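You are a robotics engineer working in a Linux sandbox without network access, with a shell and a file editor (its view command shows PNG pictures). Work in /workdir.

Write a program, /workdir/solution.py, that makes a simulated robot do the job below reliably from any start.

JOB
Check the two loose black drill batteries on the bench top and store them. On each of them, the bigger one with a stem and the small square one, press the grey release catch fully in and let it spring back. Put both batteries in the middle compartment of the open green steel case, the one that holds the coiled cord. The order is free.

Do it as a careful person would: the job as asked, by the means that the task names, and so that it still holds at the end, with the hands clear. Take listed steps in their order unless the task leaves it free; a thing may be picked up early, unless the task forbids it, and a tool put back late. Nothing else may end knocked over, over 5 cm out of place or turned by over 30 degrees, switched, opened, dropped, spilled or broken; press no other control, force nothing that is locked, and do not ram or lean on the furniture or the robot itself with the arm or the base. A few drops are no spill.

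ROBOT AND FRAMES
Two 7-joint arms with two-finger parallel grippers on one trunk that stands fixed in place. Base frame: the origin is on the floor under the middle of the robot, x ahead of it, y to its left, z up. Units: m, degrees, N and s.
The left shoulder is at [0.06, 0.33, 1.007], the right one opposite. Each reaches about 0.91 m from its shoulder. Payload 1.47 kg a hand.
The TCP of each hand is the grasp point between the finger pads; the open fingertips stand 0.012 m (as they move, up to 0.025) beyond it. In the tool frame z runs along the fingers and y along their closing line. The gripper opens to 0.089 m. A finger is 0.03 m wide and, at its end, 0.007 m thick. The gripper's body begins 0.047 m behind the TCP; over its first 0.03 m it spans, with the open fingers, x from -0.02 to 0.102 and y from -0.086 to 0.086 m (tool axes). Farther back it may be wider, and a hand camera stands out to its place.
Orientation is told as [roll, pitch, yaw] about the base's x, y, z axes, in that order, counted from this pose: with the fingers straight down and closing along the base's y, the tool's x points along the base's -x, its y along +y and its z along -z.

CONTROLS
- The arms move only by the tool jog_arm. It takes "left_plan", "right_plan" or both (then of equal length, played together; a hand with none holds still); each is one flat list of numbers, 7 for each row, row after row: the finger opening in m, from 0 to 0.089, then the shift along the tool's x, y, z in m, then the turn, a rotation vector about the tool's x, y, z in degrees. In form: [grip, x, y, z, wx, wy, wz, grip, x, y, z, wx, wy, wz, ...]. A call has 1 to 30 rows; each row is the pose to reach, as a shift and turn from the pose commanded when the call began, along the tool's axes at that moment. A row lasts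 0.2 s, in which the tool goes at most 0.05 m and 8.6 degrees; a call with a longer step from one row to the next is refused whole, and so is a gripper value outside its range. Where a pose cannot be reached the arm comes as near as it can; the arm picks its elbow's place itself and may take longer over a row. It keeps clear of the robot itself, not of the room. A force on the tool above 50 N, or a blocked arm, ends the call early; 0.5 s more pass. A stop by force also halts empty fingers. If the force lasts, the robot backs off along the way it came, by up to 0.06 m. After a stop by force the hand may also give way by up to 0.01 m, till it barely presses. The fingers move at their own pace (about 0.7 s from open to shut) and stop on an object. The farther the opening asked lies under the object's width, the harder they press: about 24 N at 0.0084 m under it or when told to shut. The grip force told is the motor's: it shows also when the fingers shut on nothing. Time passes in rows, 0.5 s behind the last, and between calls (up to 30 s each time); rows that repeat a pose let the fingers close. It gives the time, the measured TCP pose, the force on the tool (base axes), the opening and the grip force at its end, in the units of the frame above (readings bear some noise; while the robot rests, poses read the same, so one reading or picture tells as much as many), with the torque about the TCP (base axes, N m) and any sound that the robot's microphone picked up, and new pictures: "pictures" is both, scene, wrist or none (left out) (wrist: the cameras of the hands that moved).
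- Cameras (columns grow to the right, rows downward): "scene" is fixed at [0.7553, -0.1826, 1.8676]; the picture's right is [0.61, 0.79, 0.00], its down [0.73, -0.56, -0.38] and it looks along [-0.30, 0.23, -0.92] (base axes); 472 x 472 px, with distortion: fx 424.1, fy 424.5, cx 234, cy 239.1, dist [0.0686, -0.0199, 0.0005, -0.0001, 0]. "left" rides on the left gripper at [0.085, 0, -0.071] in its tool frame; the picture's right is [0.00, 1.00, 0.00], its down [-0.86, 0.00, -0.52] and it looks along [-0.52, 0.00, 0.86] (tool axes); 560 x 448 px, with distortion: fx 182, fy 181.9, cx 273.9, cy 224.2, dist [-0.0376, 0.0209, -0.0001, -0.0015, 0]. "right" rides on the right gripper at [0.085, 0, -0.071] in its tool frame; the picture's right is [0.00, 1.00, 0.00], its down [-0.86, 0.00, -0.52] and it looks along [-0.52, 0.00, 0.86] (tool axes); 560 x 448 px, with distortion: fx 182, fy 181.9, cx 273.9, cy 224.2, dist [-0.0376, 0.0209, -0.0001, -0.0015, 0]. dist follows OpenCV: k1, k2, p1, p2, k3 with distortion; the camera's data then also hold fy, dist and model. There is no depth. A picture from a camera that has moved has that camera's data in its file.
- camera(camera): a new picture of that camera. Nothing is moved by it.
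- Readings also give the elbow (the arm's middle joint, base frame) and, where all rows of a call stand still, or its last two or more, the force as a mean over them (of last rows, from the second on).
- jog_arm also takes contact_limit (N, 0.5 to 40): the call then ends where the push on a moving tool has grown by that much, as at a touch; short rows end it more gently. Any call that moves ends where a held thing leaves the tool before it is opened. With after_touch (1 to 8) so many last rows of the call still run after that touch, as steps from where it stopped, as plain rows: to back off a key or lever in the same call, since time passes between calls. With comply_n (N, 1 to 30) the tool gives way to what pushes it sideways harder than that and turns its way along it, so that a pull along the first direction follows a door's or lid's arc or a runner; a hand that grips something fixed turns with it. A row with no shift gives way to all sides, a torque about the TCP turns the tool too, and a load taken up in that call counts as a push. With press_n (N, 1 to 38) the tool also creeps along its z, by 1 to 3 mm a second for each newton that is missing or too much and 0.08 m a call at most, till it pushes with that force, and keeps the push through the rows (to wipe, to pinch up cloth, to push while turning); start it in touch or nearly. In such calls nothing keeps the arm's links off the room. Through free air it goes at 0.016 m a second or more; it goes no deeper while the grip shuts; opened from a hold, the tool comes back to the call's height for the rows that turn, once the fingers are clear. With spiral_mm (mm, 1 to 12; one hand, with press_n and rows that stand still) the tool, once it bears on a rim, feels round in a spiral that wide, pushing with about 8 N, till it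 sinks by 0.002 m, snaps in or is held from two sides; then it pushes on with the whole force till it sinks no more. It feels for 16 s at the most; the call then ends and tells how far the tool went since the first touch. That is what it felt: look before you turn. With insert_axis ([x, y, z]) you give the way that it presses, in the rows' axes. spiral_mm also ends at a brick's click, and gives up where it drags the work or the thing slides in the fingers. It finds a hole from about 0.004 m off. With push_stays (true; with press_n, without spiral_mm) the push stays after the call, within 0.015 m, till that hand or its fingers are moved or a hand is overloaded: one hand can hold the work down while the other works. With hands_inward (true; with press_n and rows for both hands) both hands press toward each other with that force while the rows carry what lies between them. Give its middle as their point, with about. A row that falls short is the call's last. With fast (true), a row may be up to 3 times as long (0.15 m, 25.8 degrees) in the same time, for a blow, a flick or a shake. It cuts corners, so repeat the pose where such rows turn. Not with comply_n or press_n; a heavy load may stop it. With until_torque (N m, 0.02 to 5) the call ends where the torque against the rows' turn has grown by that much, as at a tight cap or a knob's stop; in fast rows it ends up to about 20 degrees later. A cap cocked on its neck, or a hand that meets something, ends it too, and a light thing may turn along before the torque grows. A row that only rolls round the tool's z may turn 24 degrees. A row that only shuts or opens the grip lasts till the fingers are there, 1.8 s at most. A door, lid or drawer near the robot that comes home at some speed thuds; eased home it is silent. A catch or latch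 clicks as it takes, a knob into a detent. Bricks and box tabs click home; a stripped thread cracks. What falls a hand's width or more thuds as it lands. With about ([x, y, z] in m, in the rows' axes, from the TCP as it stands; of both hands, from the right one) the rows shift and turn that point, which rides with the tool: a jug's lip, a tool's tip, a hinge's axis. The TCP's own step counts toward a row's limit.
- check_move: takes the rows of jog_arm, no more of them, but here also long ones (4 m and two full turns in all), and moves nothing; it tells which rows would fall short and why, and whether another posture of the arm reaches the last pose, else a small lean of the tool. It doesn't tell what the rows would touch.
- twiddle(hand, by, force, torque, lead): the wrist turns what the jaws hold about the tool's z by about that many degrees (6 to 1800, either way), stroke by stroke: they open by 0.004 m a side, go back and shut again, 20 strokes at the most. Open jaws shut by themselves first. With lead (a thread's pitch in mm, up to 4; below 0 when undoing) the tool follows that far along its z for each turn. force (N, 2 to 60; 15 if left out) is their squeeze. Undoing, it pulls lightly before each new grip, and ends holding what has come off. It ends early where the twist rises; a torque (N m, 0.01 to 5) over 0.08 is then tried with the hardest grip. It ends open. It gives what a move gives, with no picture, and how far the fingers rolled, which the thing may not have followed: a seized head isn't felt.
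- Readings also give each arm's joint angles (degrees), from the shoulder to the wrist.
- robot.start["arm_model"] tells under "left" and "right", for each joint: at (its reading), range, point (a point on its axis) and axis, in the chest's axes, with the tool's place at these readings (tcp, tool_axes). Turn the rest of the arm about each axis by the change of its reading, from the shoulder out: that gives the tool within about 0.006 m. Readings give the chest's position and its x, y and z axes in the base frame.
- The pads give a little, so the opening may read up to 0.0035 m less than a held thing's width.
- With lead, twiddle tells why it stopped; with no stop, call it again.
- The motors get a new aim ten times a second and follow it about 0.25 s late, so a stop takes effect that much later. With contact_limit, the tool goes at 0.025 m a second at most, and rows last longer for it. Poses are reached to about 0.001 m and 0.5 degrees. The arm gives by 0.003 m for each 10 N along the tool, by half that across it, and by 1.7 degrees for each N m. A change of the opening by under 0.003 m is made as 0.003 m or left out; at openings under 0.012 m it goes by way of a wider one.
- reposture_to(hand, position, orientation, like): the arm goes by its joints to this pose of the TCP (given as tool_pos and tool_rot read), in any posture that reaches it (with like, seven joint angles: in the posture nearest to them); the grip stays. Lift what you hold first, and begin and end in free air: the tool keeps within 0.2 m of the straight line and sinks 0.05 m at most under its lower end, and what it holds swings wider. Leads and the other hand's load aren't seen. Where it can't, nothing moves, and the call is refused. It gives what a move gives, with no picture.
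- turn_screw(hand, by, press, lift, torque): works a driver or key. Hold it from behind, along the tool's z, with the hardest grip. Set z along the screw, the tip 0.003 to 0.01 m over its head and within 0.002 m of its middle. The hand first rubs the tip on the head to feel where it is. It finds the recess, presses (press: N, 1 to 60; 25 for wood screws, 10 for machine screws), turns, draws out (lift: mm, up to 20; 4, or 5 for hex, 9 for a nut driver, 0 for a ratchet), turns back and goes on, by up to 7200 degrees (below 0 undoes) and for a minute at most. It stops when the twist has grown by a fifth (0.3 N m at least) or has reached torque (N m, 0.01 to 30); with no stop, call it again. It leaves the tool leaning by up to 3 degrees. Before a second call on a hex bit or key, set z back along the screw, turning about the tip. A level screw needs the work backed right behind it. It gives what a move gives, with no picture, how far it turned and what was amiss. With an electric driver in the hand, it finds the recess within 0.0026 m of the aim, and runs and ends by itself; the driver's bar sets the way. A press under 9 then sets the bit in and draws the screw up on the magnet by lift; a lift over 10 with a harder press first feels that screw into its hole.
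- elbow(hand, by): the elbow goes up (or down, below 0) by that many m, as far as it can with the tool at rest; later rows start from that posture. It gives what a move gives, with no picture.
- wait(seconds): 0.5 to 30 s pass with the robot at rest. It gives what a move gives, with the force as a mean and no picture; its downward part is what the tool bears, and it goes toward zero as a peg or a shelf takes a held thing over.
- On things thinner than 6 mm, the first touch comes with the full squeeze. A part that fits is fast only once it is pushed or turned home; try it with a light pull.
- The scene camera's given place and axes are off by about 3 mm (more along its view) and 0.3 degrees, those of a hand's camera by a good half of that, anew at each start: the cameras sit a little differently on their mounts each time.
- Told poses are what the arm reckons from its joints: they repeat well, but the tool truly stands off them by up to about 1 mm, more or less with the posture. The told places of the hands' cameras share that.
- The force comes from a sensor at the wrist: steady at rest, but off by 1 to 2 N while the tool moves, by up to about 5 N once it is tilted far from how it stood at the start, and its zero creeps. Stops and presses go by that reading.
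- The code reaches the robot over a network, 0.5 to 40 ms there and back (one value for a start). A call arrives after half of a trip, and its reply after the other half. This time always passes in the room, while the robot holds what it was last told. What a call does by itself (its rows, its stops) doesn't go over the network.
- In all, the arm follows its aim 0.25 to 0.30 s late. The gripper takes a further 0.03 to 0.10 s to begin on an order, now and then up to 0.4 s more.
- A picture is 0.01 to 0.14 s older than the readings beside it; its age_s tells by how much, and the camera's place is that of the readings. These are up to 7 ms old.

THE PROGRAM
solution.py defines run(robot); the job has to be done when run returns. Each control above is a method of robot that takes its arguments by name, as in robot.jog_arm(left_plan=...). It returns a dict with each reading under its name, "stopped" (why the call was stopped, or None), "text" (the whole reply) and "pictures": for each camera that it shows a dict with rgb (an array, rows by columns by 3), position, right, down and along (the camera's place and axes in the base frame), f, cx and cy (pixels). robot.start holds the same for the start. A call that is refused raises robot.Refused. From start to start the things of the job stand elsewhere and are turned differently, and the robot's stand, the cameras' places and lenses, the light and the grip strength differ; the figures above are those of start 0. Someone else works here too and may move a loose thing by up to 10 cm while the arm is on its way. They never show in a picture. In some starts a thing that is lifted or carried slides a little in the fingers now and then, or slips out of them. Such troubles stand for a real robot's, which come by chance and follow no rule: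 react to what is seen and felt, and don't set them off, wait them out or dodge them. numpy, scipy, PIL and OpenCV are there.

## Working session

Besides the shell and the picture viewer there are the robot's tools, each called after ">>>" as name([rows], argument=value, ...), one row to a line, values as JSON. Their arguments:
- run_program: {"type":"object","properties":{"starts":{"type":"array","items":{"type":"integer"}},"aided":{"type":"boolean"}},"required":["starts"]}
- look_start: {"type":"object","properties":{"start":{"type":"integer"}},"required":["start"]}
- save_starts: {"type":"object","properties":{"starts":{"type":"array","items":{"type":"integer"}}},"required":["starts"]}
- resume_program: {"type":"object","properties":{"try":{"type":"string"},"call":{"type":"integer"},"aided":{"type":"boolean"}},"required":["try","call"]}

Start 0 reads:
time: 0.0
left_tool_pos: [0.3722, 0.1213, 1.2055]
left_tool_rot: [0.0, -0.1, -0.1]
left_wrist_force: [0.0, 0.0, 0.0]
left_wrist_torque: [0.0, 0.0, 0.0]
left_width: 0.0889
left_finger_force: 0.2
left_joint angles: [53.4, -14.5, -15.4, 91.6, -3.9, 102.3, -142.4]
left_elbow: [0.0569, 0.3579, 1.303]
right_tool_pos: [0.356, -0.1625, 1.206]
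right_tool_rot: [0.1, -0.1, 0.2]
right_wrist_force: [0.0, 0.0, 0.0]
right_wrist_torque: [0.0, 0.0, 0.0]
right_width: 0.0889
right_finger_force: 0.1
right_joint angles: [68.0, -23.8, -26.2, 97.0, -10.5, 104.2, -139.0]
right_elbow: [0.0531, -0.408, 1.294]
chest position: [-0.0, -0.0001, 1.0069]
chest axes: [[1.0, 0.0, 0.0], [0.0, 1.0, 0.0], [0.0, 0.0, 1.0]]
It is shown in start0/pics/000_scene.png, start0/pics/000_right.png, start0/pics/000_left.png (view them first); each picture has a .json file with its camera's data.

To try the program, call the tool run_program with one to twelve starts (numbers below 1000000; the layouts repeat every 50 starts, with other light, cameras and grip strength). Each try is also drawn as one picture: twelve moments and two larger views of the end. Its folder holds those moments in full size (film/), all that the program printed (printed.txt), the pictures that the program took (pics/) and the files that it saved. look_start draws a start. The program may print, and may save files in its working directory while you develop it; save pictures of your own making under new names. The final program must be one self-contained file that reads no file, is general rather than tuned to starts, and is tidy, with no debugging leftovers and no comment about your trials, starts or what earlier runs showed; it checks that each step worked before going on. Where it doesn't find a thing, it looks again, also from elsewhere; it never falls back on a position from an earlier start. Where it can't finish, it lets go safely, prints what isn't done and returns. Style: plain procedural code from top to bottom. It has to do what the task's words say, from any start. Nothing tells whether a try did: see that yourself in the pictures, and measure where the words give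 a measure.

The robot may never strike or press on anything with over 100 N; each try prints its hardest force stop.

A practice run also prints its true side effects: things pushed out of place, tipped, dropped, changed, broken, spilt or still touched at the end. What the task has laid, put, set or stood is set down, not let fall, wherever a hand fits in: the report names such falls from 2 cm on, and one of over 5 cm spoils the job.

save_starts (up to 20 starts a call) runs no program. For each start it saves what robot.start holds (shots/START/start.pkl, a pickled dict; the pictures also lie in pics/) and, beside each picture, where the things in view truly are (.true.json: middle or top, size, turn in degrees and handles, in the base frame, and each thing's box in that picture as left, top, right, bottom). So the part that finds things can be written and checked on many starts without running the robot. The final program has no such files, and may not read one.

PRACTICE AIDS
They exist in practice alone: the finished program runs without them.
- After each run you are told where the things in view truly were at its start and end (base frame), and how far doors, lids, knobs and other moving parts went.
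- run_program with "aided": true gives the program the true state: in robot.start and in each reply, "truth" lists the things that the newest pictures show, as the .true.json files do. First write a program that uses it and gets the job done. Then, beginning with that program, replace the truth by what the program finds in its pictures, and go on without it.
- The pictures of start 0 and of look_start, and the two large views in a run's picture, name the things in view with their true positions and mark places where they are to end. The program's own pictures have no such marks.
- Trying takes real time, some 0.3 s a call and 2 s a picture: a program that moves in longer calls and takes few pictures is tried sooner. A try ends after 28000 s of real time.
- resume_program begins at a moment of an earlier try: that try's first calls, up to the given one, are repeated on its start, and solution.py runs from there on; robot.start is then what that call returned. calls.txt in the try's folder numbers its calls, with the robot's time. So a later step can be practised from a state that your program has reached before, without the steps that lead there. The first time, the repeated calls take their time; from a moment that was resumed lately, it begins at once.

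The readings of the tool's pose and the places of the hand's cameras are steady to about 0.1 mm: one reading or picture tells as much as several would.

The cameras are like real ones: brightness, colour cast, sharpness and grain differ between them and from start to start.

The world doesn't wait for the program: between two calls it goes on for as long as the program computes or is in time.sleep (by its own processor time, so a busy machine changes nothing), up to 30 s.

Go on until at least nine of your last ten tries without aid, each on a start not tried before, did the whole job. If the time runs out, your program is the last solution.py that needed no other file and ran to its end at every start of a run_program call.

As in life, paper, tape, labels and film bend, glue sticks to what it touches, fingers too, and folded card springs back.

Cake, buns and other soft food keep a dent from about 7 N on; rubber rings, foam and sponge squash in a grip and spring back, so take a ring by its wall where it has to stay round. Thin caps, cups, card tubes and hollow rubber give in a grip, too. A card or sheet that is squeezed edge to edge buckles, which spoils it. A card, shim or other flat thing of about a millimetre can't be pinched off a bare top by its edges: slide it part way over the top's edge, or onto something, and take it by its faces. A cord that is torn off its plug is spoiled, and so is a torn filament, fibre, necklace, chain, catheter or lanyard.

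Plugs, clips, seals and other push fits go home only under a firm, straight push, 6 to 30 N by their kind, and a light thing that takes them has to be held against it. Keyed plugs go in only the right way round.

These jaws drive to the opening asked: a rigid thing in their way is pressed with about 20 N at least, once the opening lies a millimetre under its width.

```bash
cd /workdir; ls -laR . | head -50; cat start0/pics/*.json; nproc; python3 -c "import sys,cv2,scipy,numpy;print(sys.version,cv2.__version__,scipy.__version__,numpy.__version__)"; pip list 2>/dev/null
```

```text
.:
total 16
drwxr-xr-x  4 agent agent 4096 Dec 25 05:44 .
drwxr-xr-x 22 root  root  4096 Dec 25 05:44 ..
drwxr-xr-x  2 agent agent 4096 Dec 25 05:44 pics
drwxr-xr-x  3 agent agent 4096 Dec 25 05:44 start0

./pics:
total 8
drwxr-xr-x 2 agent agent 4096 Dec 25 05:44 .
drwxr-xr-x 4 agent agent 4096 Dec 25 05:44 ..

./start0:
total 12
drwxr-xr-x 3 agent agent 4096 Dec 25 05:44 .
drwxr-xr-x 4 agent agent 4096 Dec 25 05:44 ..
drwxr-xr-x 2 agent agent 4096 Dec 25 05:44 pics

./start0/pics:
total 1040
drwxr-xr-x 2 agent agent   4096 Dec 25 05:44 .
drwxr-xr-x 3 agent agent   4096 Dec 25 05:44 ..
-rw-r--r-- 1 agent agent    276 Jan  1  1970 000_left.json
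-rw-r--r-- 1 agent agent 332523 Jan  1  1970 000_left.png
-rw-r--r-- 1 agent agent    273 Jan  1  1970 000_right.json
-rw-r--r-- 1 agent agent 318697 Jan  1  1970 000_right.png
-rw-r--r-- 1 agent agent    277 Jan  1  1970 000_scene.json
-rw-r--r-- 1 agent agent 388465 Jan  1  1970 000_scene.png
{"position": [0.2873, 0.1216, 1.2766], "right": [0.0014, 1.0, -0.001], "down": [0.8553, -0.0006, 0.5183], "along": [0.5183, -0.0016, -0.8553], "f": 182.0, "cx": 273.9, "cy": 224.2, "fy": 181.9, "dist": [-0.0376, 0.0209, -0.0001, -0.0015, 0], "model": "radial", "age_s": 0.028}{"position": [0.2715, -0.1628, 1.2777], "right": [-0.0027, 1.0, 0.0018], "down": [0.855, 0.0014, 0.5186], "along": [0.5186, 0.0028, -0.855], "f": 182.0, "cx": 273.9, "cy": 224.2, "fy": 181.9, "dist": [-0.0376, 0.0209, -0.0001, -0.0015, 0], "model": "radial", "age_s": 0.02}{"position": [0.7553, -0.1826, 1.8676], "right": [0.6097, 0.7927, 0.0], "down": [0.7326, -0.5635, -0.3818], "along": [-0.3027, 0.2328, -0.9242], "f": 424.1, "cx": 234.0, "cy": 239.1, "fy": 424.5, "dist": [0.0686, -0.0199, 0.0005, -0.0001, 0], "model": "radial", "age_s": 0.018}2
3.13.15 (main, Aug  5 2026, 12:25:43) [GCC 15.3.0] 4.12.0 1.16.1 2.3.5
```

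View /workdir/start0/pics/000_scene.png

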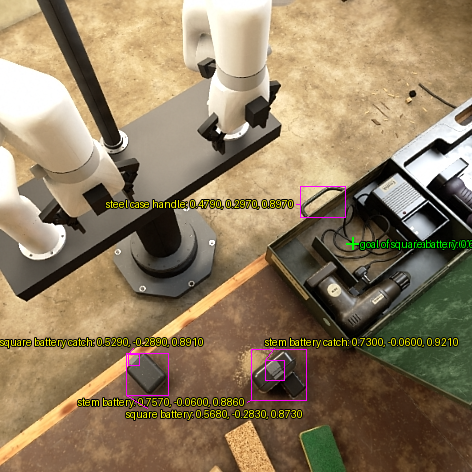

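View /workdir/start0/pics/000_right.png

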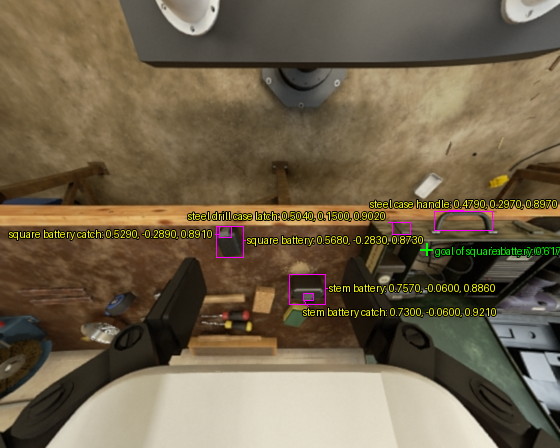

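View /workdir/start0/pics/000_left.png

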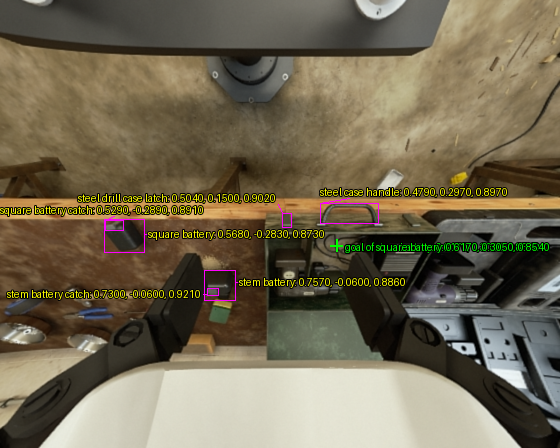

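>>> save_starts(starts=[0,1,2,3,4,5,6,7,8,9,10,11,12,13,14,15,16,17,18,19])

```text
shots/0: start.pkl, pics/000_scene.true.json, pics/000_right.true.json, pics/000_left.true.json
shots/1: start.pkl, pics/000_scene.true.json, pics/000_right.true.json, pics/000_left.true.json
shots/2: start.pkl, pics/000_scene.true.json, pics/000_right.true.json, pics/000_left.true.json
shots/3: start.pkl, pics/000_scene.true.json, pics/000_right.true.json, pics/000_left.true.json
shots/4: start.pkl, pics/000_scene.true.json, pics/000_right.true.json, pics/000_left.true.json
shots/5: start.pkl, pics/000_scene.true.json, pics/000_right.true.json, pics/000_left.true.json
shots/6: start.pkl, pics/000_scene.true.json, pics/000_right.true.json, pics/000_left.true.json
shots/7: start.pkl, pics/000_scene.true.json, pics/000_right.true.json, pics/000_left.true.json
shots/8: start.pkl, pics/000_scene.true.json, pics/000_right.true.json, pics/000_left.true.json
shots/9: start.pkl, pics/000_scene.true.json, pics/000_right.true.json, pics/000_left.true.json
shots/10: start.pkl, pics/000_scene.true.json, pics/000_right.true.json, pics/000_left.true.json
shots/11: start.pkl, pics/000_scene.true.json, pics/000_right.true.json, pics/000_left.true.json
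shots/12: start.pkl, pics/000_scene.true.json, pics/000_right.true.json, pics/000_left.true.json
shots/13: start.pkl, pics/000_scene.true.json, pics/000_right.true.json, pics/000_left.true.json
shots/14: start.pkl, pics/000_scene.true.json, pics/000_right.true.json, pics/000_left.true.json
shots/15: start.pkl, pics/000_scene.true.json, pics/000_right.true.json, pics/000_left.true.json
shots/16: start.pkl, pics/000_scene.true.json, pics/000_right.true.json, pics/000_left.true.json
shots/17: start.pkl, pics/000_scene.true.json, pics/000_right.true.json, pics/000_left.true.json
shots/18: start.pkl, pics/000_scene.true.json, pics/000_right.true.json, pics/000_left.true.json
shots/19: start.pkl, pics/000_scene.true.json, pics/000_right.true.json, pics/000_left.true.json
```

```bash
cd /workdir; ls -R shots/0; cat shots/0/pics/000_scene.true.json; echo; cat shots/0/pics/000_right.true.json; python3 -c "
import pickle
s=pickle.load(open('shots/0/start.pkl','rb'))
for k,v in s.items():
    if k=='pictures':
        for c,p in v.items():
            print(c,{a:(b if a!='rgb' else b.shape) for a,b in p.items()})
    else: print(k,':',v)
"
```

```text
shots/0:
pics
start.pkl

shots/0/pics:
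000_left.json
000_left.png
000_left.true.json
000_right.json
000_right.png
000_right.true.json
000_scene.json
000_scene.png
000_scene.true.json
{"time_s": 0.0, "things": [{"name": "stem battery catch", "centre": [0.73, -0.06, 0.921], "moves": "turns", "axis": [0.0, -1.0, 0.0], "pivot": [0.754, -0.06, 0.921], "now": -0.0, "shut_open": [0.0, 7.0], "box": [265, 360, 284, 380]}, {"name": "stem battery", "centre": [0.757, -0.06, 0.886], "size": [0.1, 0.072, 0.095], "yaw": -90.0, "tilt": 90, "foot_top_z": [0.85, 0.922], "box": [251, 349, 306, 400]}, {"name": "steel case middle bay", "top": [0.617, 0.305, 0.854], "size": [0.16, 0.19], "yaw": -90.0}, {"name": "square battery catch", "centre": [0.529, -0.289, 0.891], "moves": "turns", "axis": [-0.16, 0.99, 0.0], "pivot": [0.53, -0.289, 0.86], "now": -0.0, "shut_open": [0.0, 7.0], "box": [128, 354, 139, 365]}, {"name": "square battery", "centre": [0.568, -0.283, 0.873], "size": [0.08, 0.056, 0.046], "yaw": 9.0, "tilt": 0, "foot_top_z": [0.85, 0.896], "box": [126, 353, 168, 395]}, {"name": "steel drill case latch", "centre": [0.504, 0.15, 0.902], "handles": [[0.504, 0.15, 0.891]], "moves": "turns", "axis": [0.0, -1.0, 0.0], "pivot": [0.507, 0.15, 0.921], "now": 172.0, "shut_open": [0.0, 172.0]}, {"name": "steel case handle", "centre": [0.479, 0.297, 0.897], "handles": [[0.47, 0.3, 0.892]], "moves": "turns", "axis": [0.0, -1.0, 0.0], "pivot": [0.505, 0.3, 0.911], "now": 28.2, "shut_open": [0.0, 85.0], "box": [300, 186, 345, 217]}]}
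{"time_s": 0.0, "things": [{"name": "stem battery catch", "centre": [0.73, -0.06, 0.921], "moves": "turns", "axis": [0.0, -1.0, 0.0], "pivot": [0.754, -0.06, 0.921], "now": -0.0, "shut_open": [0.0, 7.0], "box": [303, 293, 313, 300]}, {"name": "stem battery", "centre": [0.757, -0.06, 0.886], "size": [0.1, 0.072, 0.095], "yaw": -90.0, "tilt": 90, "foot_top_z": [0.85, 0.922], "box": [289, 274, 325, 304]}, {"name": "steel case middle bay", "top": [0.617, 0.305, 0.854], "size": [0.16, 0.19], "yaw": -90.0}, {"name": "square battery catch", "centre": [0.529, -0.289, 0.891], "moves": "turns", "axis": [-0.16, 0.99, 0.0], "pivot": [0.53, -0.289, 0.86], "now": -0.0, "shut_open": [0.0, 7.0], "box": [219, 226, 231, 237]}, {"name": "square battery", "centre": [0.568, -0.283, 0.873], "size": [0.08, 0.056, 0.046], "yaw": 9.0, "tilt": 0, "foot_top_z": [0.85, 0.896], "box": [216, 226, 243, 257]}, {"name": "steel drill case latch", "centre": [0.504, 0.15, 0.902], "handles": [[0.504, 0.15, 0.891]], "moves": "turns", "axis": [0.0, -1.0, 0.0], "pivot": [0.507, 0.15, 0.921], "now": 172.0, "shut_open": [0.0, 172.0], "box": [392, 222, 410, 234]}, {"name": "steel case handle", "centre": [0.479, 0.297, 0.897], "handles": [[0.47, 0.3, 0.892]], "moves": "turns", "axis": [0.0, -1.0, 0.0], "pivot": [0.505, 0.3, 0.911], "now": 28.2, "shut_open": [0.0, 85.0], "box": [434, 211, 492, 230]}]}stopped : None
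text : time: 0.0
left_tool_pos: [0.3722, 0.1213, 1.2055]
left_tool_rot: [0.0, -0.1, -0.1]
left_wrist_force: [0.0, 0.0, 0.0]
left_wrist_torque: [0.0, 0.0, 0.0]
left_width: 0.0889
left_finger_force: 0.2
left_joint angles: [53.4, -14.5, -15.4, 91.6, -3.9, 102.3, -142.4]
left_elbow: [0.0569, 0.3579, 1.303]
right_tool_pos: [0.356, -0.1625, 1.206]
right_tool_rot: [0.1, -0.1, 0.2]
right_wrist_force: [0.0, 0.0, 0.0]
right_wrist_torque: [0.0, 0.0, 0.0]
right_width: 0.0889
right_finger_force: 0.1
right_joint angles: [68.0, -23.8, -26.2, 97.0, -10.5, 104.2, -139.0]
right_elbow: [0.0531, -0.408, 1.294]
chest position: [-0.0, -0.0001, 1.0069]
chest axes: [[1.0, 0.0, 0.0], [0.0, 1.0, 0.0], [0.0, 0.0, 1.0]]
time : 0.0
left_tool_pos : [0.3722, 0.1213, 1.2055]
left_tool_rot : [0.0, -0.1, -0.1]
left_wrist_force : [0.0, 0.0, 0.0]
left_wrist_torque : [0.0, 0.0, 0.0]
left_width : 0.0889
left_finger_force : 0.2
left_joint angles : [53.4, -14.5, -15.4, 91.6, -3.9, 102.3, -142.4]
left_elbow : [0.0569, 0.3579, 1.303]
right_tool_pos : [0.356, -0.1625, 1.206]
right_tool_rot : [0.1, -0.1, 0.2]
right_wrist_force : [0.0, 0.0, 0.0]
right_wrist_torque : [0.0, 0.0, 0.0]
right_width : 0.0889
right_finger_force : 0.1
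right_joint angles : [68.0, -23.8, -26.2, 97.0, -10.5, 104.2, -139.0]
right_elbow : [0.0531, -0.408, 1.294]
chest position : [-0.0, -0.0001, 1.0069]
chest axes : [[1.0, 0.0, 0.0], [0.0, 1.0, 0.0], [0.0, 0.0, 1.0]]
scene {'position': array([ 0.7553, -0.1826,  1.8676]), 'right': array([0.6097, 0.7927, 0.    ]), 'down': array([ 0.7326, -0.5635, -0.3818]), 'along': array([-0.3027,  0.2328, -0.9242]), 'f': 424.1, 'cx': 234.0, 'cy': 239.1, 'fy': 424.5, 'dist': array([ 0.0686, -0.0199,  0.0005, -0.0001,  0.    ]), 'model': 'radial', 'age_s': 0.018, 'rgb': (472, 472, 3)}
right {'position': array([ 0.2715, -0.1628,  1.2777]), 'right': array([-0.0027,  1.    ,  0.0018]), 'down': array([0.855 , 0.0014, 0.5186]), 'along': array([ 0.5186,  0.0028, -0.855 ]), 'f': 182.0, 'cx': 273.9, 'cy': 224.2, 'fy': 181.9, 'dist': array([-0.0376,  0.0209, -0.0001, -0.0015,  0.    ]), 'model': 'radial', 'age_s': 0.02, 'rgb': (448, 560, 3)}
left {'position': array([0.2873, 0.1216, 1.2766]), 'right': array([ 0.0014,  1.    , -0.001 ]), 'down': array([ 8.553e-01, -6.000e-04,  5.183e-01]), 'along': array([ 0.5183, -0.0016, -0.8553]), 'f': 182.0, 'cx': 273.9, 'cy': 224.2, 'fy': 181.9, 'dist': array([-0.0376,  0.0209, -0.0001, -0.0015,  0.    ]), 'model': 'radial', 'age_s': 0.028, 'rgb': (448, 560, 3)}
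arm_model : {'left': {'at': [53.42, -14.51, -15.41, 91.62, -3.92, 102.3, -142.43], 'range': [[-175.0, 175.0], [-116.0, 118.0], [-175.0, 175.0], [-3.0, 181.0], [-175.0, 175.0], [-95.0, 178.0], [-175.0, 175.0]], 'point': [[0.06, 0.33, 0.0], [0.06, 0.33, 0.0], [0.0162, 0.389, 0.2837], [0.0566, 0.3579, 0.2963], [0.3117, 0.1679, 0.4452], [0.3117, 0.1679, 0.4452], [0.372, 0.1214, 0.3483]], 'axis': [[0.0, 0.0, -1.0], [0.803, 0.5959, 0.0], [0.1493, -0.2012, -0.9681], [0.6209, 0.7811, -0.0666], [-0.7735, 0.5965, -0.2142], [0.6107, 0.7919, 0.0002], [-0.0011, 0.0006, 1.0]], 'slides': [False, False, False, False, False, False, False], 'tcp': [0.3721, 0.1214, 0.1985], 'tool_axes': [[-1.0, 0.0012, -0.0011], [0.0012, 1.0, -0.0006], [0.0011, -0.0006, -1.0]]}, 'right': {'at': [68.0, -23.77, -26.17, 97.0, -10.51, 104.19, -139.03], 'range': [[-175.0, 175.0], [-116.0, 118.0], [-175.0, 175.0], [-3.0, 181.0], [-175.0, 175.0], [-95.0, 178.0], [-175.0, 175.0]], 'point': [[0.06, -0.33, 0.0], [0.06, -0.33, 0.0], [0.0157, -0.4395, 0.2681], [0.0534, -0.4082, 0.2871], [0.2985, -0.213, 0.4457], [0.2985, -0.213, 0.4457], [0.3558, -0.1628, 0.3489]], 'axis': [[0.0, 0.0, 1.0], [-0.9272, 0.3747, 0.0], [-0.151, -0.3738, 0.9152], [-0.6809, 0.7105, 0.1778], [0.7297, 0.6374, 0.2475], [-0.6581, 0.753, 0.001], [0.0012, 0.0024, -1.0]], 'slides': [False, False, False, False, False, False, False], 'tcp': [0.356, -0.1624, 0.1991], 'tool_axes': [[-1.0, -0.0031, -0.0012], [-0.0031, 1.0, 0.0024], [0.0012, 0.0024, -1.0]]}}
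```

>>> save_starts(starts=[20,21,22,23,24,25,26,27,28,29,30,31,32,33,34])

```text
shots/20: start.pkl, pics/000_scene.true.json, pics/000_right.true.json, pics/000_left.true.json
shots/21: start.pkl, pics/000_scene.true.json, pics/000_right.true.json, pics/000_left.true.json
shots/22: start.pkl, pics/000_scene.true.json, pics/000_right.true.json, pics/000_left.true.json
shots/23: start.pkl, pics/000_scene.true.json, pics/000_right.true.json, pics/000_left.true.json
shots/24: start.pkl, pics/000_scene.true.json, pics/000_right.true.json, pics/000_left.true.json
shots/25: start.pkl, pics/000_scene.true.json, pics/000_right.true.json, pics/000_left.true.json
shots/26: start.pkl, pics/000_scene.true.json, pics/000_right.true.json, pics/000_left.true.json
shots/27: start.pkl, pics/000_scene.true.json, pics/000_right.true.json, pics/000_left.true.json
shots/28: start.pkl, pics/000_scene.true.json, pics/000_right.true.json, pics/000_left.true.json
shots/29: start.pkl, pics/000_scene.true.json, pics/000_right.true.json, pics/000_left.true.json
shots/30: start.pkl, pics/000_scene.true.json, pics/000_right.true.json, pics/000_left.true.json
shots/31: start.pkl, pics/000_scene.true.json, pics/000_right.true.json, pics/000_left.true.json
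shots/32: start.pkl, pics/000_scene.true.json, pics/000_right.true.json, pics/000_left.true.json
shots/33: start.pkl, pics/000_scene.true.json, pics/000_right.true.json, pics/000_left.true.json
shots/34: start.pkl, pics/000_scene.true.json, pics/000_right.true.json, pics/000_left.true.json
```

```bash
cd /workdir; cat > tab.py <<'E'
import json,pickle,glob,os
import numpy as np
for s in sorted(int(x) for x in os.listdir('shots')):
    T={}
    for c in ['left','right','scene']:
        for t in json.load(open(f'shots/{s}/pics/000_{c}.true.json'))['things']: T[t['name']]=t
    st=pickle.load(open(f'shots/{s}/start.pkl','rb'))
    a=T.get('stem battery');b=T.get('square battery');c=T.get('steel case middle bay');ac=T.get('stem battery catch');bc=T.get('square battery catch')
    print(s,'stem',a['centre'],a['yaw'],a['tilt'],a['size'],'c',ac['centre'],'| sq',b['centre'],b['yaw'],b['size'],'c',bc['centre'],'| bay',c['top'],c['yaw'],'| cam',st['pictures']['scene']['position'],st['pictures']['scene']['f'], st['pictures']['scene']['rgb'].shape, set(T)-{'stem battery','square battery','steel case middle bay','stem battery catch','square battery catch','steel drill case latch','steel case handle'})
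E
python3 tab.py
python3 -c "
from PIL import Image
for k in range(2):
    W=Image.new('RGB',(472*4,472*3))
    for i in range(12):
        W.paste(Image.open(f'shots/{i+12*k}/pics/000_scene.png'),(472*(i%4),472*(i//4)))
    W.save(f'pics/m{k}.png')
Image.open('shots/0/pics/000_scene.png').resize((1416,1416),Image.LANCZOS).save('pics/a.png')
"
```

```text
0 stem [0.757, -0.06, 0.886] -90.0 90 [0.1, 0.072, 0.095] c [0.73, -0.06, 0.921] | sq [0.568, -0.283, 0.873] 9.0 [0.08, 0.056, 0.046] c [0.529, -0.289, 0.891] | bay [0.617, 0.305, 0.854] -90.0 | cam [ 0.7553 -0.1826  1.8676] 424.1 (472, 472, 3) set()
1 stem [0.607, -0.21, 0.886] -90.0 90 [0.1, 0.072, 0.095] c [0.58, -0.21, 0.921] | sq [0.44, -0.29, 0.873] 59.0 [0.08, 0.056, 0.046] c [0.42, -0.324, 0.891] | bay [0.467, 0.155, 0.854] -90.0 | cam [0.8111 0.1507 2.1792] 612.5 (472, 472, 3) {'box charger', 'old cordless drill', 'old cordless drill trigger', 'steel drill case', 'steel drill case lid', 'box charger plug', 'box charger cord', 'old cordless drill chuck'}
2 stem [0.757, -0.16, 0.886] -90.0 90 [0.1, 0.072, 0.095] c [0.73, -0.16, 0.921] | sq [0.548, -0.123, 0.873] -18.0 [0.08, 0.056, 0.046] c [0.511, -0.111, 0.891] | bay [0.617, 0.205, 0.854] -90.0 | cam [0.747  0.2219 1.8529] 479.3 (472, 472, 3) {'box charger', 'box charger cord', 'steel drill case'}
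3 stem [0.607, -0.26, 0.886] -90.0 90 [0.1, 0.072, 0.095] c [0.58, -0.26, 0.921] | sq [0.489, -0.176, 0.873] 103.0 [0.08, 0.056, 0.046] c [0.498, -0.214, 0.891] | bay [0.467, 0.105, 0.854] -90.0 | cam [0.571  0.0356 1.856 ] 607.1 (472, 472, 3) {'box charger', 'old cordless drill', 'old cordless drill trigger', 'steel drill case', 'steel drill case lid', 'box charger plug', 'box charger cord', 'old cordless drill chuck'}
4 stem [0.707, -0.11, 0.886] -90.0 90 [0.1, 0.072, 0.095] c [0.68, -0.11, 0.921] | sq [0.487, -0.203, 0.873] -154.0 [0.08, 0.056, 0.046] c [0.522, -0.186, 0.891] | bay [0.567, 0.255, 0.854] -90.0 | cam [0.3252 0.1338 1.8489] 436.3 (472, 472, 3) {'box charger cord'}
5 stem [0.657, -0.16, 0.886] -90.0 90 [0.1, 0.072, 0.095] c [0.63, -0.16, 0.921] | sq [0.451, -0.244, 0.873] -23.0 [0.08, 0.056, 0.046] c [0.415, -0.229, 0.891] | bay [0.517, 0.205, 0.854] -90.0 | cam [0.4241 0.0886 1.8766] 439.6 (472, 472, 3) {'old cordless drill', 'old cordless drill trigger', 'box charger plug', 'box charger cord', 'steel drill case'}
6 stem [0.757, -0.06, 0.886] -90.0 90 [0.1, 0.072, 0.095] c [0.73, -0.06, 0.921] | sq [0.69, -0.194, 0.873] 81.0 [0.08, 0.056, 0.046] c [0.684, -0.233, 0.891] | bay [0.617, 0.305, 0.854] -90.0 | cam [0.8841 0.0208 1.836 ] 460.5 (472, 472, 3) set()
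7 stem [0.607, -0.21, 0.886] -90.0 90 [0.1, 0.072, 0.095] c [0.58, -0.21, 0.921] | sq [0.441, -0.279, 0.873] 108.0 [0.08, 0.056, 0.046] c [0.453, -0.316, 0.891] | bay [0.467, 0.155, 0.854] -90.0 | cam [0.6394 0.2177 1.8214] 447.8 (472, 472, 3) {'box charger', 'old cordless drill', 'old cordless drill trigger', 'old cordless drill direction switch', 'steel drill case', 'box charger plug', 'box charger cord', 'old cordless drill chuck'}
8 stem [0.657, -0.21, 0.886] -90.0 90 [0.1, 0.072, 0.095] c [0.63, -0.21, 0.921] | sq [0.451, -0.239, 0.873] -31.0 [0.08, 0.056, 0.046] c [0.417, -0.219, 0.891] | bay [0.517, 0.155, 0.854] -90.0 | cam [0.4975 0.4298 2.1357] 624.4 (472, 472, 3) {'box charger', 'old cordless drill', 'old cordless drill trigger', 'steel drill case', 'steel drill case lid', 'box charger plug', 'box charger cord', 'old cordless drill chuck'}
9 stem [0.607, -0.21, 0.886] -90.0 90 [0.1, 0.072, 0.095] c [0.58, -0.21, 0.921] | sq [0.537, -0.392, 0.873] -74.0 [0.08, 0.056, 0.046] c [0.526, -0.354, 0.891] | bay [0.467, 0.155, 0.854] -90.0 | cam [ 0.6206 -0.1699  1.9236] 494.2 (472, 472, 3) {'box charger', 'old cordless drill', 'old cordless drill trigger', 'box charger plug', 'box charger cord', 'steel drill case'}
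10 stem [0.607, -0.21, 0.886] -90.0 90 [0.1, 0.072, 0.095] c [0.58, -0.21, 0.921] | sq [0.432, -0.308, 0.873] 7.0 [0.08, 0.056, 0.046] c [0.393, -0.313, 0.891] | bay [0.467, 0.155, 0.854] -90.0 | cam [ 0.5993 -0.121   1.888 ] 488.0 (472, 472, 3) {'box charger', 'old cordless drill', 'old cordless drill trigger', 'steel drill case', 'box charger plug', 'box charger cord', 'sanding block', 'old cordless drill chuck'}
11 stem [0.607, -0.26, 0.886] -90.0 90 [0.1, 0.072, 0.095] c [0.58, -0.26, 0.921] | sq [0.454, -0.224, 0.873] 130.0 [0.08, 0.056, 0.046] c [0.479, -0.254, 0.891] | bay [0.467, 0.105, 0.854] -90.0 | cam [ 0.6723 -0.146   1.8337] 449.6 (472, 472, 3) {'box charger', 'old cordless drill', 'old cordless drill trigger', 'steel drill case', 'steel drill case lid', 'box charger plug', 'box charger cord', 'old cordless drill chuck'}
12 stem [0.607, -0.16, 0.886] -90.0 90 [0.1, 0.072, 0.095] c [0.58, -0.16, 0.921] | sq [0.423, -0.354, 0.873] -53.0 [0.08, 0.056, 0.046] c [0.399, -0.323, 0.891] | bay [0.467, 0.205, 0.854] -90.0 | cam [0.6137 0.0832 1.8929] 589.7 (472, 472, 3) {'old cordless drill', 'old cordless drill trigger', 'old cordless drill direction switch', 'steel drill case', 'steel drill case lid', 'box charger plug', 'box charger cord', 'old cordless drill chuck'}
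13 stem [0.607, -0.11, 0.886] -90.0 90 [0.1, 0.072, 0.095] c [0.58, -0.11, 0.921] | sq [0.536, -0.26, 0.873] -132.0 [0.08, 0.056, 0.046] c [0.562, -0.231, 0.891] | bay [0.467, 0.255, 0.854] -90.0 | cam [0.6519 0.2248 1.8487] 397.8 (472, 472, 3) {'box charger', 'old cordless drill', 'old cordless drill trigger', 'steel drill case', 'steel drill case lid', 'box charger plug', 'box charger cord', 'old cordless drill chuck'}
14 stem [0.607, -0.16, 0.886] -90.0 90 [0.1, 0.072, 0.095] c [0.58, -0.16, 0.921] | sq [0.457, -0.073, 0.873] 12.0 [0.08, 0.056, 0.046] c [0.419, -0.081, 0.891] | bay [0.467, 0.205, 0.854] -90.0 | cam [0.5568 0.0035 1.8743] 488.4 (472, 472, 3) {'box charger cord'}
15 stem [0.607, -0.26, 0.886] -90.0 90 [0.1, 0.072, 0.095] c [0.58, -0.26, 0.921] | sq [0.456, -0.447, 0.873] -154.0 [0.08, 0.056, 0.046] c [0.491, -0.43, 0.891] | bay [0.467, 0.105, 0.854] -90.0 | cam [0.5805 0.1146 1.9022] 431.0 (472, 472, 3) {'box charger', 'old cordless drill', 'old cordless drill trigger', 'old cordless drill direction switch', 'steel drill case', 'box charger plug', 'box charger cord', 'old cordless drill chuck'}
16 stem [0.657, -0.21, 0.886] -90.0 90 [0.1, 0.072, 0.095] c [0.63, -0.21, 0.921] | sq [0.454, -0.282, 0.873] -96.0 [0.08, 0.056, 0.046] c [0.458, -0.243, 0.891] | bay [0.517, 0.155, 0.854] -90.0 | cam [0.5341 0.0838 1.8615] 517.7 (472, 472, 3) {'box charger', 'old cordless drill', 'old cordless drill trigger', 'old cordless drill direction switch', 'steel drill case', 'steel drill case lid', 'box charger plug', 'box charger cord', 'old cordless drill chuck'}
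17 stem [0.657, -0.21, 0.886] -90.0 90 [0.1, 0.072, 0.095] c [0.63, -0.21, 0.921] | sq [0.517, -0.447, 0.873] -3.0 [0.08, 0.056, 0.046] c [0.478, -0.445, 0.891] | bay [0.517, 0.155, 0.854] -90.0 | cam [ 0.4626 -0.0243  1.9493] 403.5 (472, 472, 3) set()
18 stem [0.607, -0.21, 0.886] -90.0 90 [0.1, 0.072, 0.095] c [0.58, -0.21, 0.921] | sq [0.395, -0.21, 0.873] 111.0 [0.08, 0.056, 0.046] c [0.409, -0.247, 0.891] | bay [0.467, 0.155, 0.854] -90.0 | cam [ 0.5738 -0.067   1.8734] 535.1 (472, 472, 3) {'old cordless drill', 'old cordless drill trigger', 'box charger plug', 'box charger cord', 'steel drill case'}
19 stem [0.657, -0.21, 0.886] -90.0 90 [0.1, 0.072, 0.095] c [0.63, -0.21, 0.921] | sq [0.477, -0.172, 0.873] -133.0 [0.08, 0.056, 0.046] c [0.504, -0.144, 0.891] | bay [0.517, 0.155, 0.854] -90.0 | cam [ 0.467  -0.0735  1.8816] 557.8 (472, 472, 3) {'box charger', 'old cordless drill', 'old cordless drill trigger', 'box charger plug', 'box charger cord', 'steel drill case'}
20 stem [0.757, -0.16, 0.886] -90.0 90 [0.1, 0.072, 0.095] c [0.73, -0.16, 0.921] | sq [0.621, -0.112, 0.873] 175.0 [0.08, 0.056, 0.046] c [0.66, -0.115, 0.891] | bay [0.617, 0.205, 0.854] -90.0 | cam [ 0.7107 -0.1884  1.8352] 421.1 (472, 472, 3) {'box charger cord'}
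21 stem [0.757, -0.16, 0.886] -90.0 90 [0.1, 0.072, 0.095] c [0.73, -0.16, 0.921] | sq [0.557, -0.12, 0.873] -70.0 [0.08, 0.056, 0.046] c [0.544, -0.083, 0.891] | bay [0.617, 0.205, 0.854] -90.0 | cam [0.6344 0.1561 1.8832] 482.5 (472, 472, 3) set()
22 stem [0.607, -0.16, 0.886] -90.0 90 [0.1, 0.072, 0.095] c [0.58, -0.16, 0.921] | sq [0.463, -0.267, 0.873] -17.0 [0.08, 0.056, 0.046] c [0.425, -0.255, 0.891] | bay [0.467, 0.205, 0.854] -90.0 | cam [0.5946 0.0322 1.867 ] 527.3 (472, 472, 3) {'old cordless drill', 'old cordless drill trigger', 'old cordless drill direction switch', 'steel drill case', 'steel drill case lid', 'box charger plug', 'box charger cord', 'old cordless drill chuck'}
23 stem [0.757, -0.16, 0.886] -90.0 90 [0.1, 0.072, 0.095] c [0.73, -0.16, 0.921] | sq [0.586, -0.207, 0.873] 76.0 [0.08, 0.056, 0.046] c [0.576, -0.245, 0.891] | bay [0.617, 0.205, 0.854] -90.0 | cam [0.5554 0.1737 1.8672] 566.5 (472, 472, 3) {'box charger', 'box charger cord', 'steel drill case', 'box charger plug'}
24 stem [0.707, -0.11, 0.886] -90.0 90 [0.1, 0.072, 0.095] c [0.68, -0.11, 0.921] | sq [0.538, -0.253, 0.873] -89.0 [0.08, 0.056, 0.046] c [0.537, -0.214, 0.891] | bay [0.567, 0.255, 0.854] -90.0 | cam [ 0.7324 -0.0233  1.8663] 475.5 (472, 472, 3) set()
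25 stem [0.707, -0.11, 0.886] -90.0 90 [0.1, 0.072, 0.095] c [0.68, -0.11, 0.921] | sq [0.546, -0.237, 0.873] -127.0 [0.08, 0.056, 0.046] c [0.569, -0.206, 0.891] | bay [0.567, 0.255, 0.854] -90.0 | cam [ 0.7949 -0.086   1.8395] 470.5 (472, 472, 3) {'old cordless drill', 'old cordless drill trigger', 'box charger plug', 'box charger cord', 'steel drill case'}
26 stem [0.657, -0.21, 0.886] -90.0 90 [0.1, 0.072, 0.095] c [0.63, -0.21, 0.921] | sq [0.449, -0.389, 0.873] 179.0 [0.08, 0.056, 0.046] c [0.488, -0.389, 0.891] | bay [0.517, 0.155, 0.854] -90.0 | cam [ 0.6336 -0.0852  1.9033] 413.9 (472, 472, 3) {'box charger', 'old cordless drill', 'old cordless drill trigger', 'steel drill case', 'steel drill case lid', 'box charger plug', 'box charger cord', 'old cordless drill chuck'}
27 stem [0.607, -0.21, 0.886] -90.0 90 [0.1, 0.072, 0.095] c [0.58, -0.21, 0.921] | sq [0.453, -0.281, 0.873] -93.0 [0.08, 0.056, 0.046] c [0.455, -0.242, 0.891] | bay [0.467, 0.155, 0.854] -90.0 | cam [ 0.3869 -0.133   2.2364] 624.4 (472, 472, 3) {'box charger', 'old cordless drill', 'old cordless drill trigger', 'steel drill case', 'steel drill case lid', 'box charger plug', 'box charger cord', 'old cordless drill chuck'}
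28 stem [0.607, -0.21, 0.886] -90.0 90 [0.1, 0.072, 0.095] c [0.58, -0.21, 0.921] | sq [0.389, -0.152, 0.873] 55.0 [0.08, 0.056, 0.046] c [0.367, -0.184, 0.891] | bay [0.467, 0.155, 0.854] -90.0 | cam [ 0.6759 -0.1167  1.8458] 523.3 (472, 472, 3) {'box charger', 'old cordless drill', 'old cordless drill trigger', 'steel drill case', 'steel drill case lid', 'box charger plug', 'box charger cord', 'old cordless drill chuck'}
29 stem [0.757, -0.06, 0.886] -90.0 90 [0.1, 0.072, 0.095] c [0.73, -0.06, 0.921] | sq [0.576, -0.173, 0.873] 103.0 [0.08, 0.056, 0.046] c [0.585, -0.211, 0.891] | bay [0.617, 0.305, 0.854] -90.0 | cam [0.8973 0.0686 1.8457] 492.5 (472, 472, 3) set()
30 stem [0.657, -0.21, 0.886] -90.0 90 [0.1, 0.072, 0.095] c [0.63, -0.21, 0.921] | sq [0.458, -0.357, 0.873] -139.0 [0.08, 0.056, 0.046] c [0.488, -0.331, 0.891] | bay [0.517, 0.155, 0.854] -90.0 | cam [0.5575 0.0538 1.899 ] 414.0 (472, 472, 3) {'box charger', 'old cordless drill', 'old cordless drill trigger', 'steel drill case', 'steel drill case lid', 'box charger plug', 'box charger cord', 'old cordless drill chuck'}
31 stem [0.607, -0.21, 0.886] -90.0 90 [0.1, 0.072, 0.095] c [0.58, -0.21, 0.921] | sq [0.482, -0.439, 0.873] 173.0 [0.08, 0.056, 0.046] c [0.521, -0.444, 0.891] | bay [0.467, 0.155, 0.854] -90.0 | cam [ 0.7797 -0.0482  1.8952] 396.3 (472, 472, 3) {'box charger', 'old cordless drill', 'old cordless drill trigger', 'steel drill case', 'steel drill case lid', 'box charger plug', 'box charger cord', 'old cordless drill chuck'}
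32 stem [0.657, -0.21, 0.886] -90.0 90 [0.1, 0.072, 0.095] c [0.63, -0.21, 0.921] | sq [0.46, -0.255, 0.873] 30.0 [0.08, 0.056, 0.046] c [0.426, -0.275, 0.891] | bay [0.517, 0.155, 0.854] -90.0 | cam [0.5769 0.1867 1.8461] 450.7 (472, 472, 3) {'box charger', 'old cordless drill', 'old cordless drill trigger', 'steel drill case', 'steel drill case lid', 'box charger plug', 'box charger cord', 'old cordless drill chuck'}
33 stem [0.657, -0.16, 0.886] -90.0 90 [0.1, 0.072, 0.095] c [0.63, -0.16, 0.921] | sq [0.465, -0.374, 0.873] -106.0 [0.08, 0.056, 0.046] c [0.476, -0.336, 0.891] | bay [0.517, 0.205, 0.854] -90.0 | cam [0.5729 0.0195 1.926 ] 380.8 (472, 472, 3) {'box charger', 'old cordless drill', 'old cordless drill trigger', 'steel drill case', 'steel drill case lid', 'box charger plug', 'box charger cord', 'old cordless drill chuck'}
34 stem [0.657, -0.21, 0.886] -90.0 90 [0.1, 0.072, 0.095] c [0.63, -0.21, 0.921] | sq [0.564, -0.404, 0.873] -160.0 [0.08, 0.056, 0.046] c [0.601, -0.391, 0.891] | bay [0.517, 0.155, 0.854] -90.0 | cam [ 0.8178 -0.1234  1.8837] 461.1 (472, 472, 3) {'box charger', 'old cordless drill', 'old cordless drill trigger', 'steel drill case', 'steel drill case lid', 'box charger plug', 'box charger cord', 'old cordless drill chuck'}
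```

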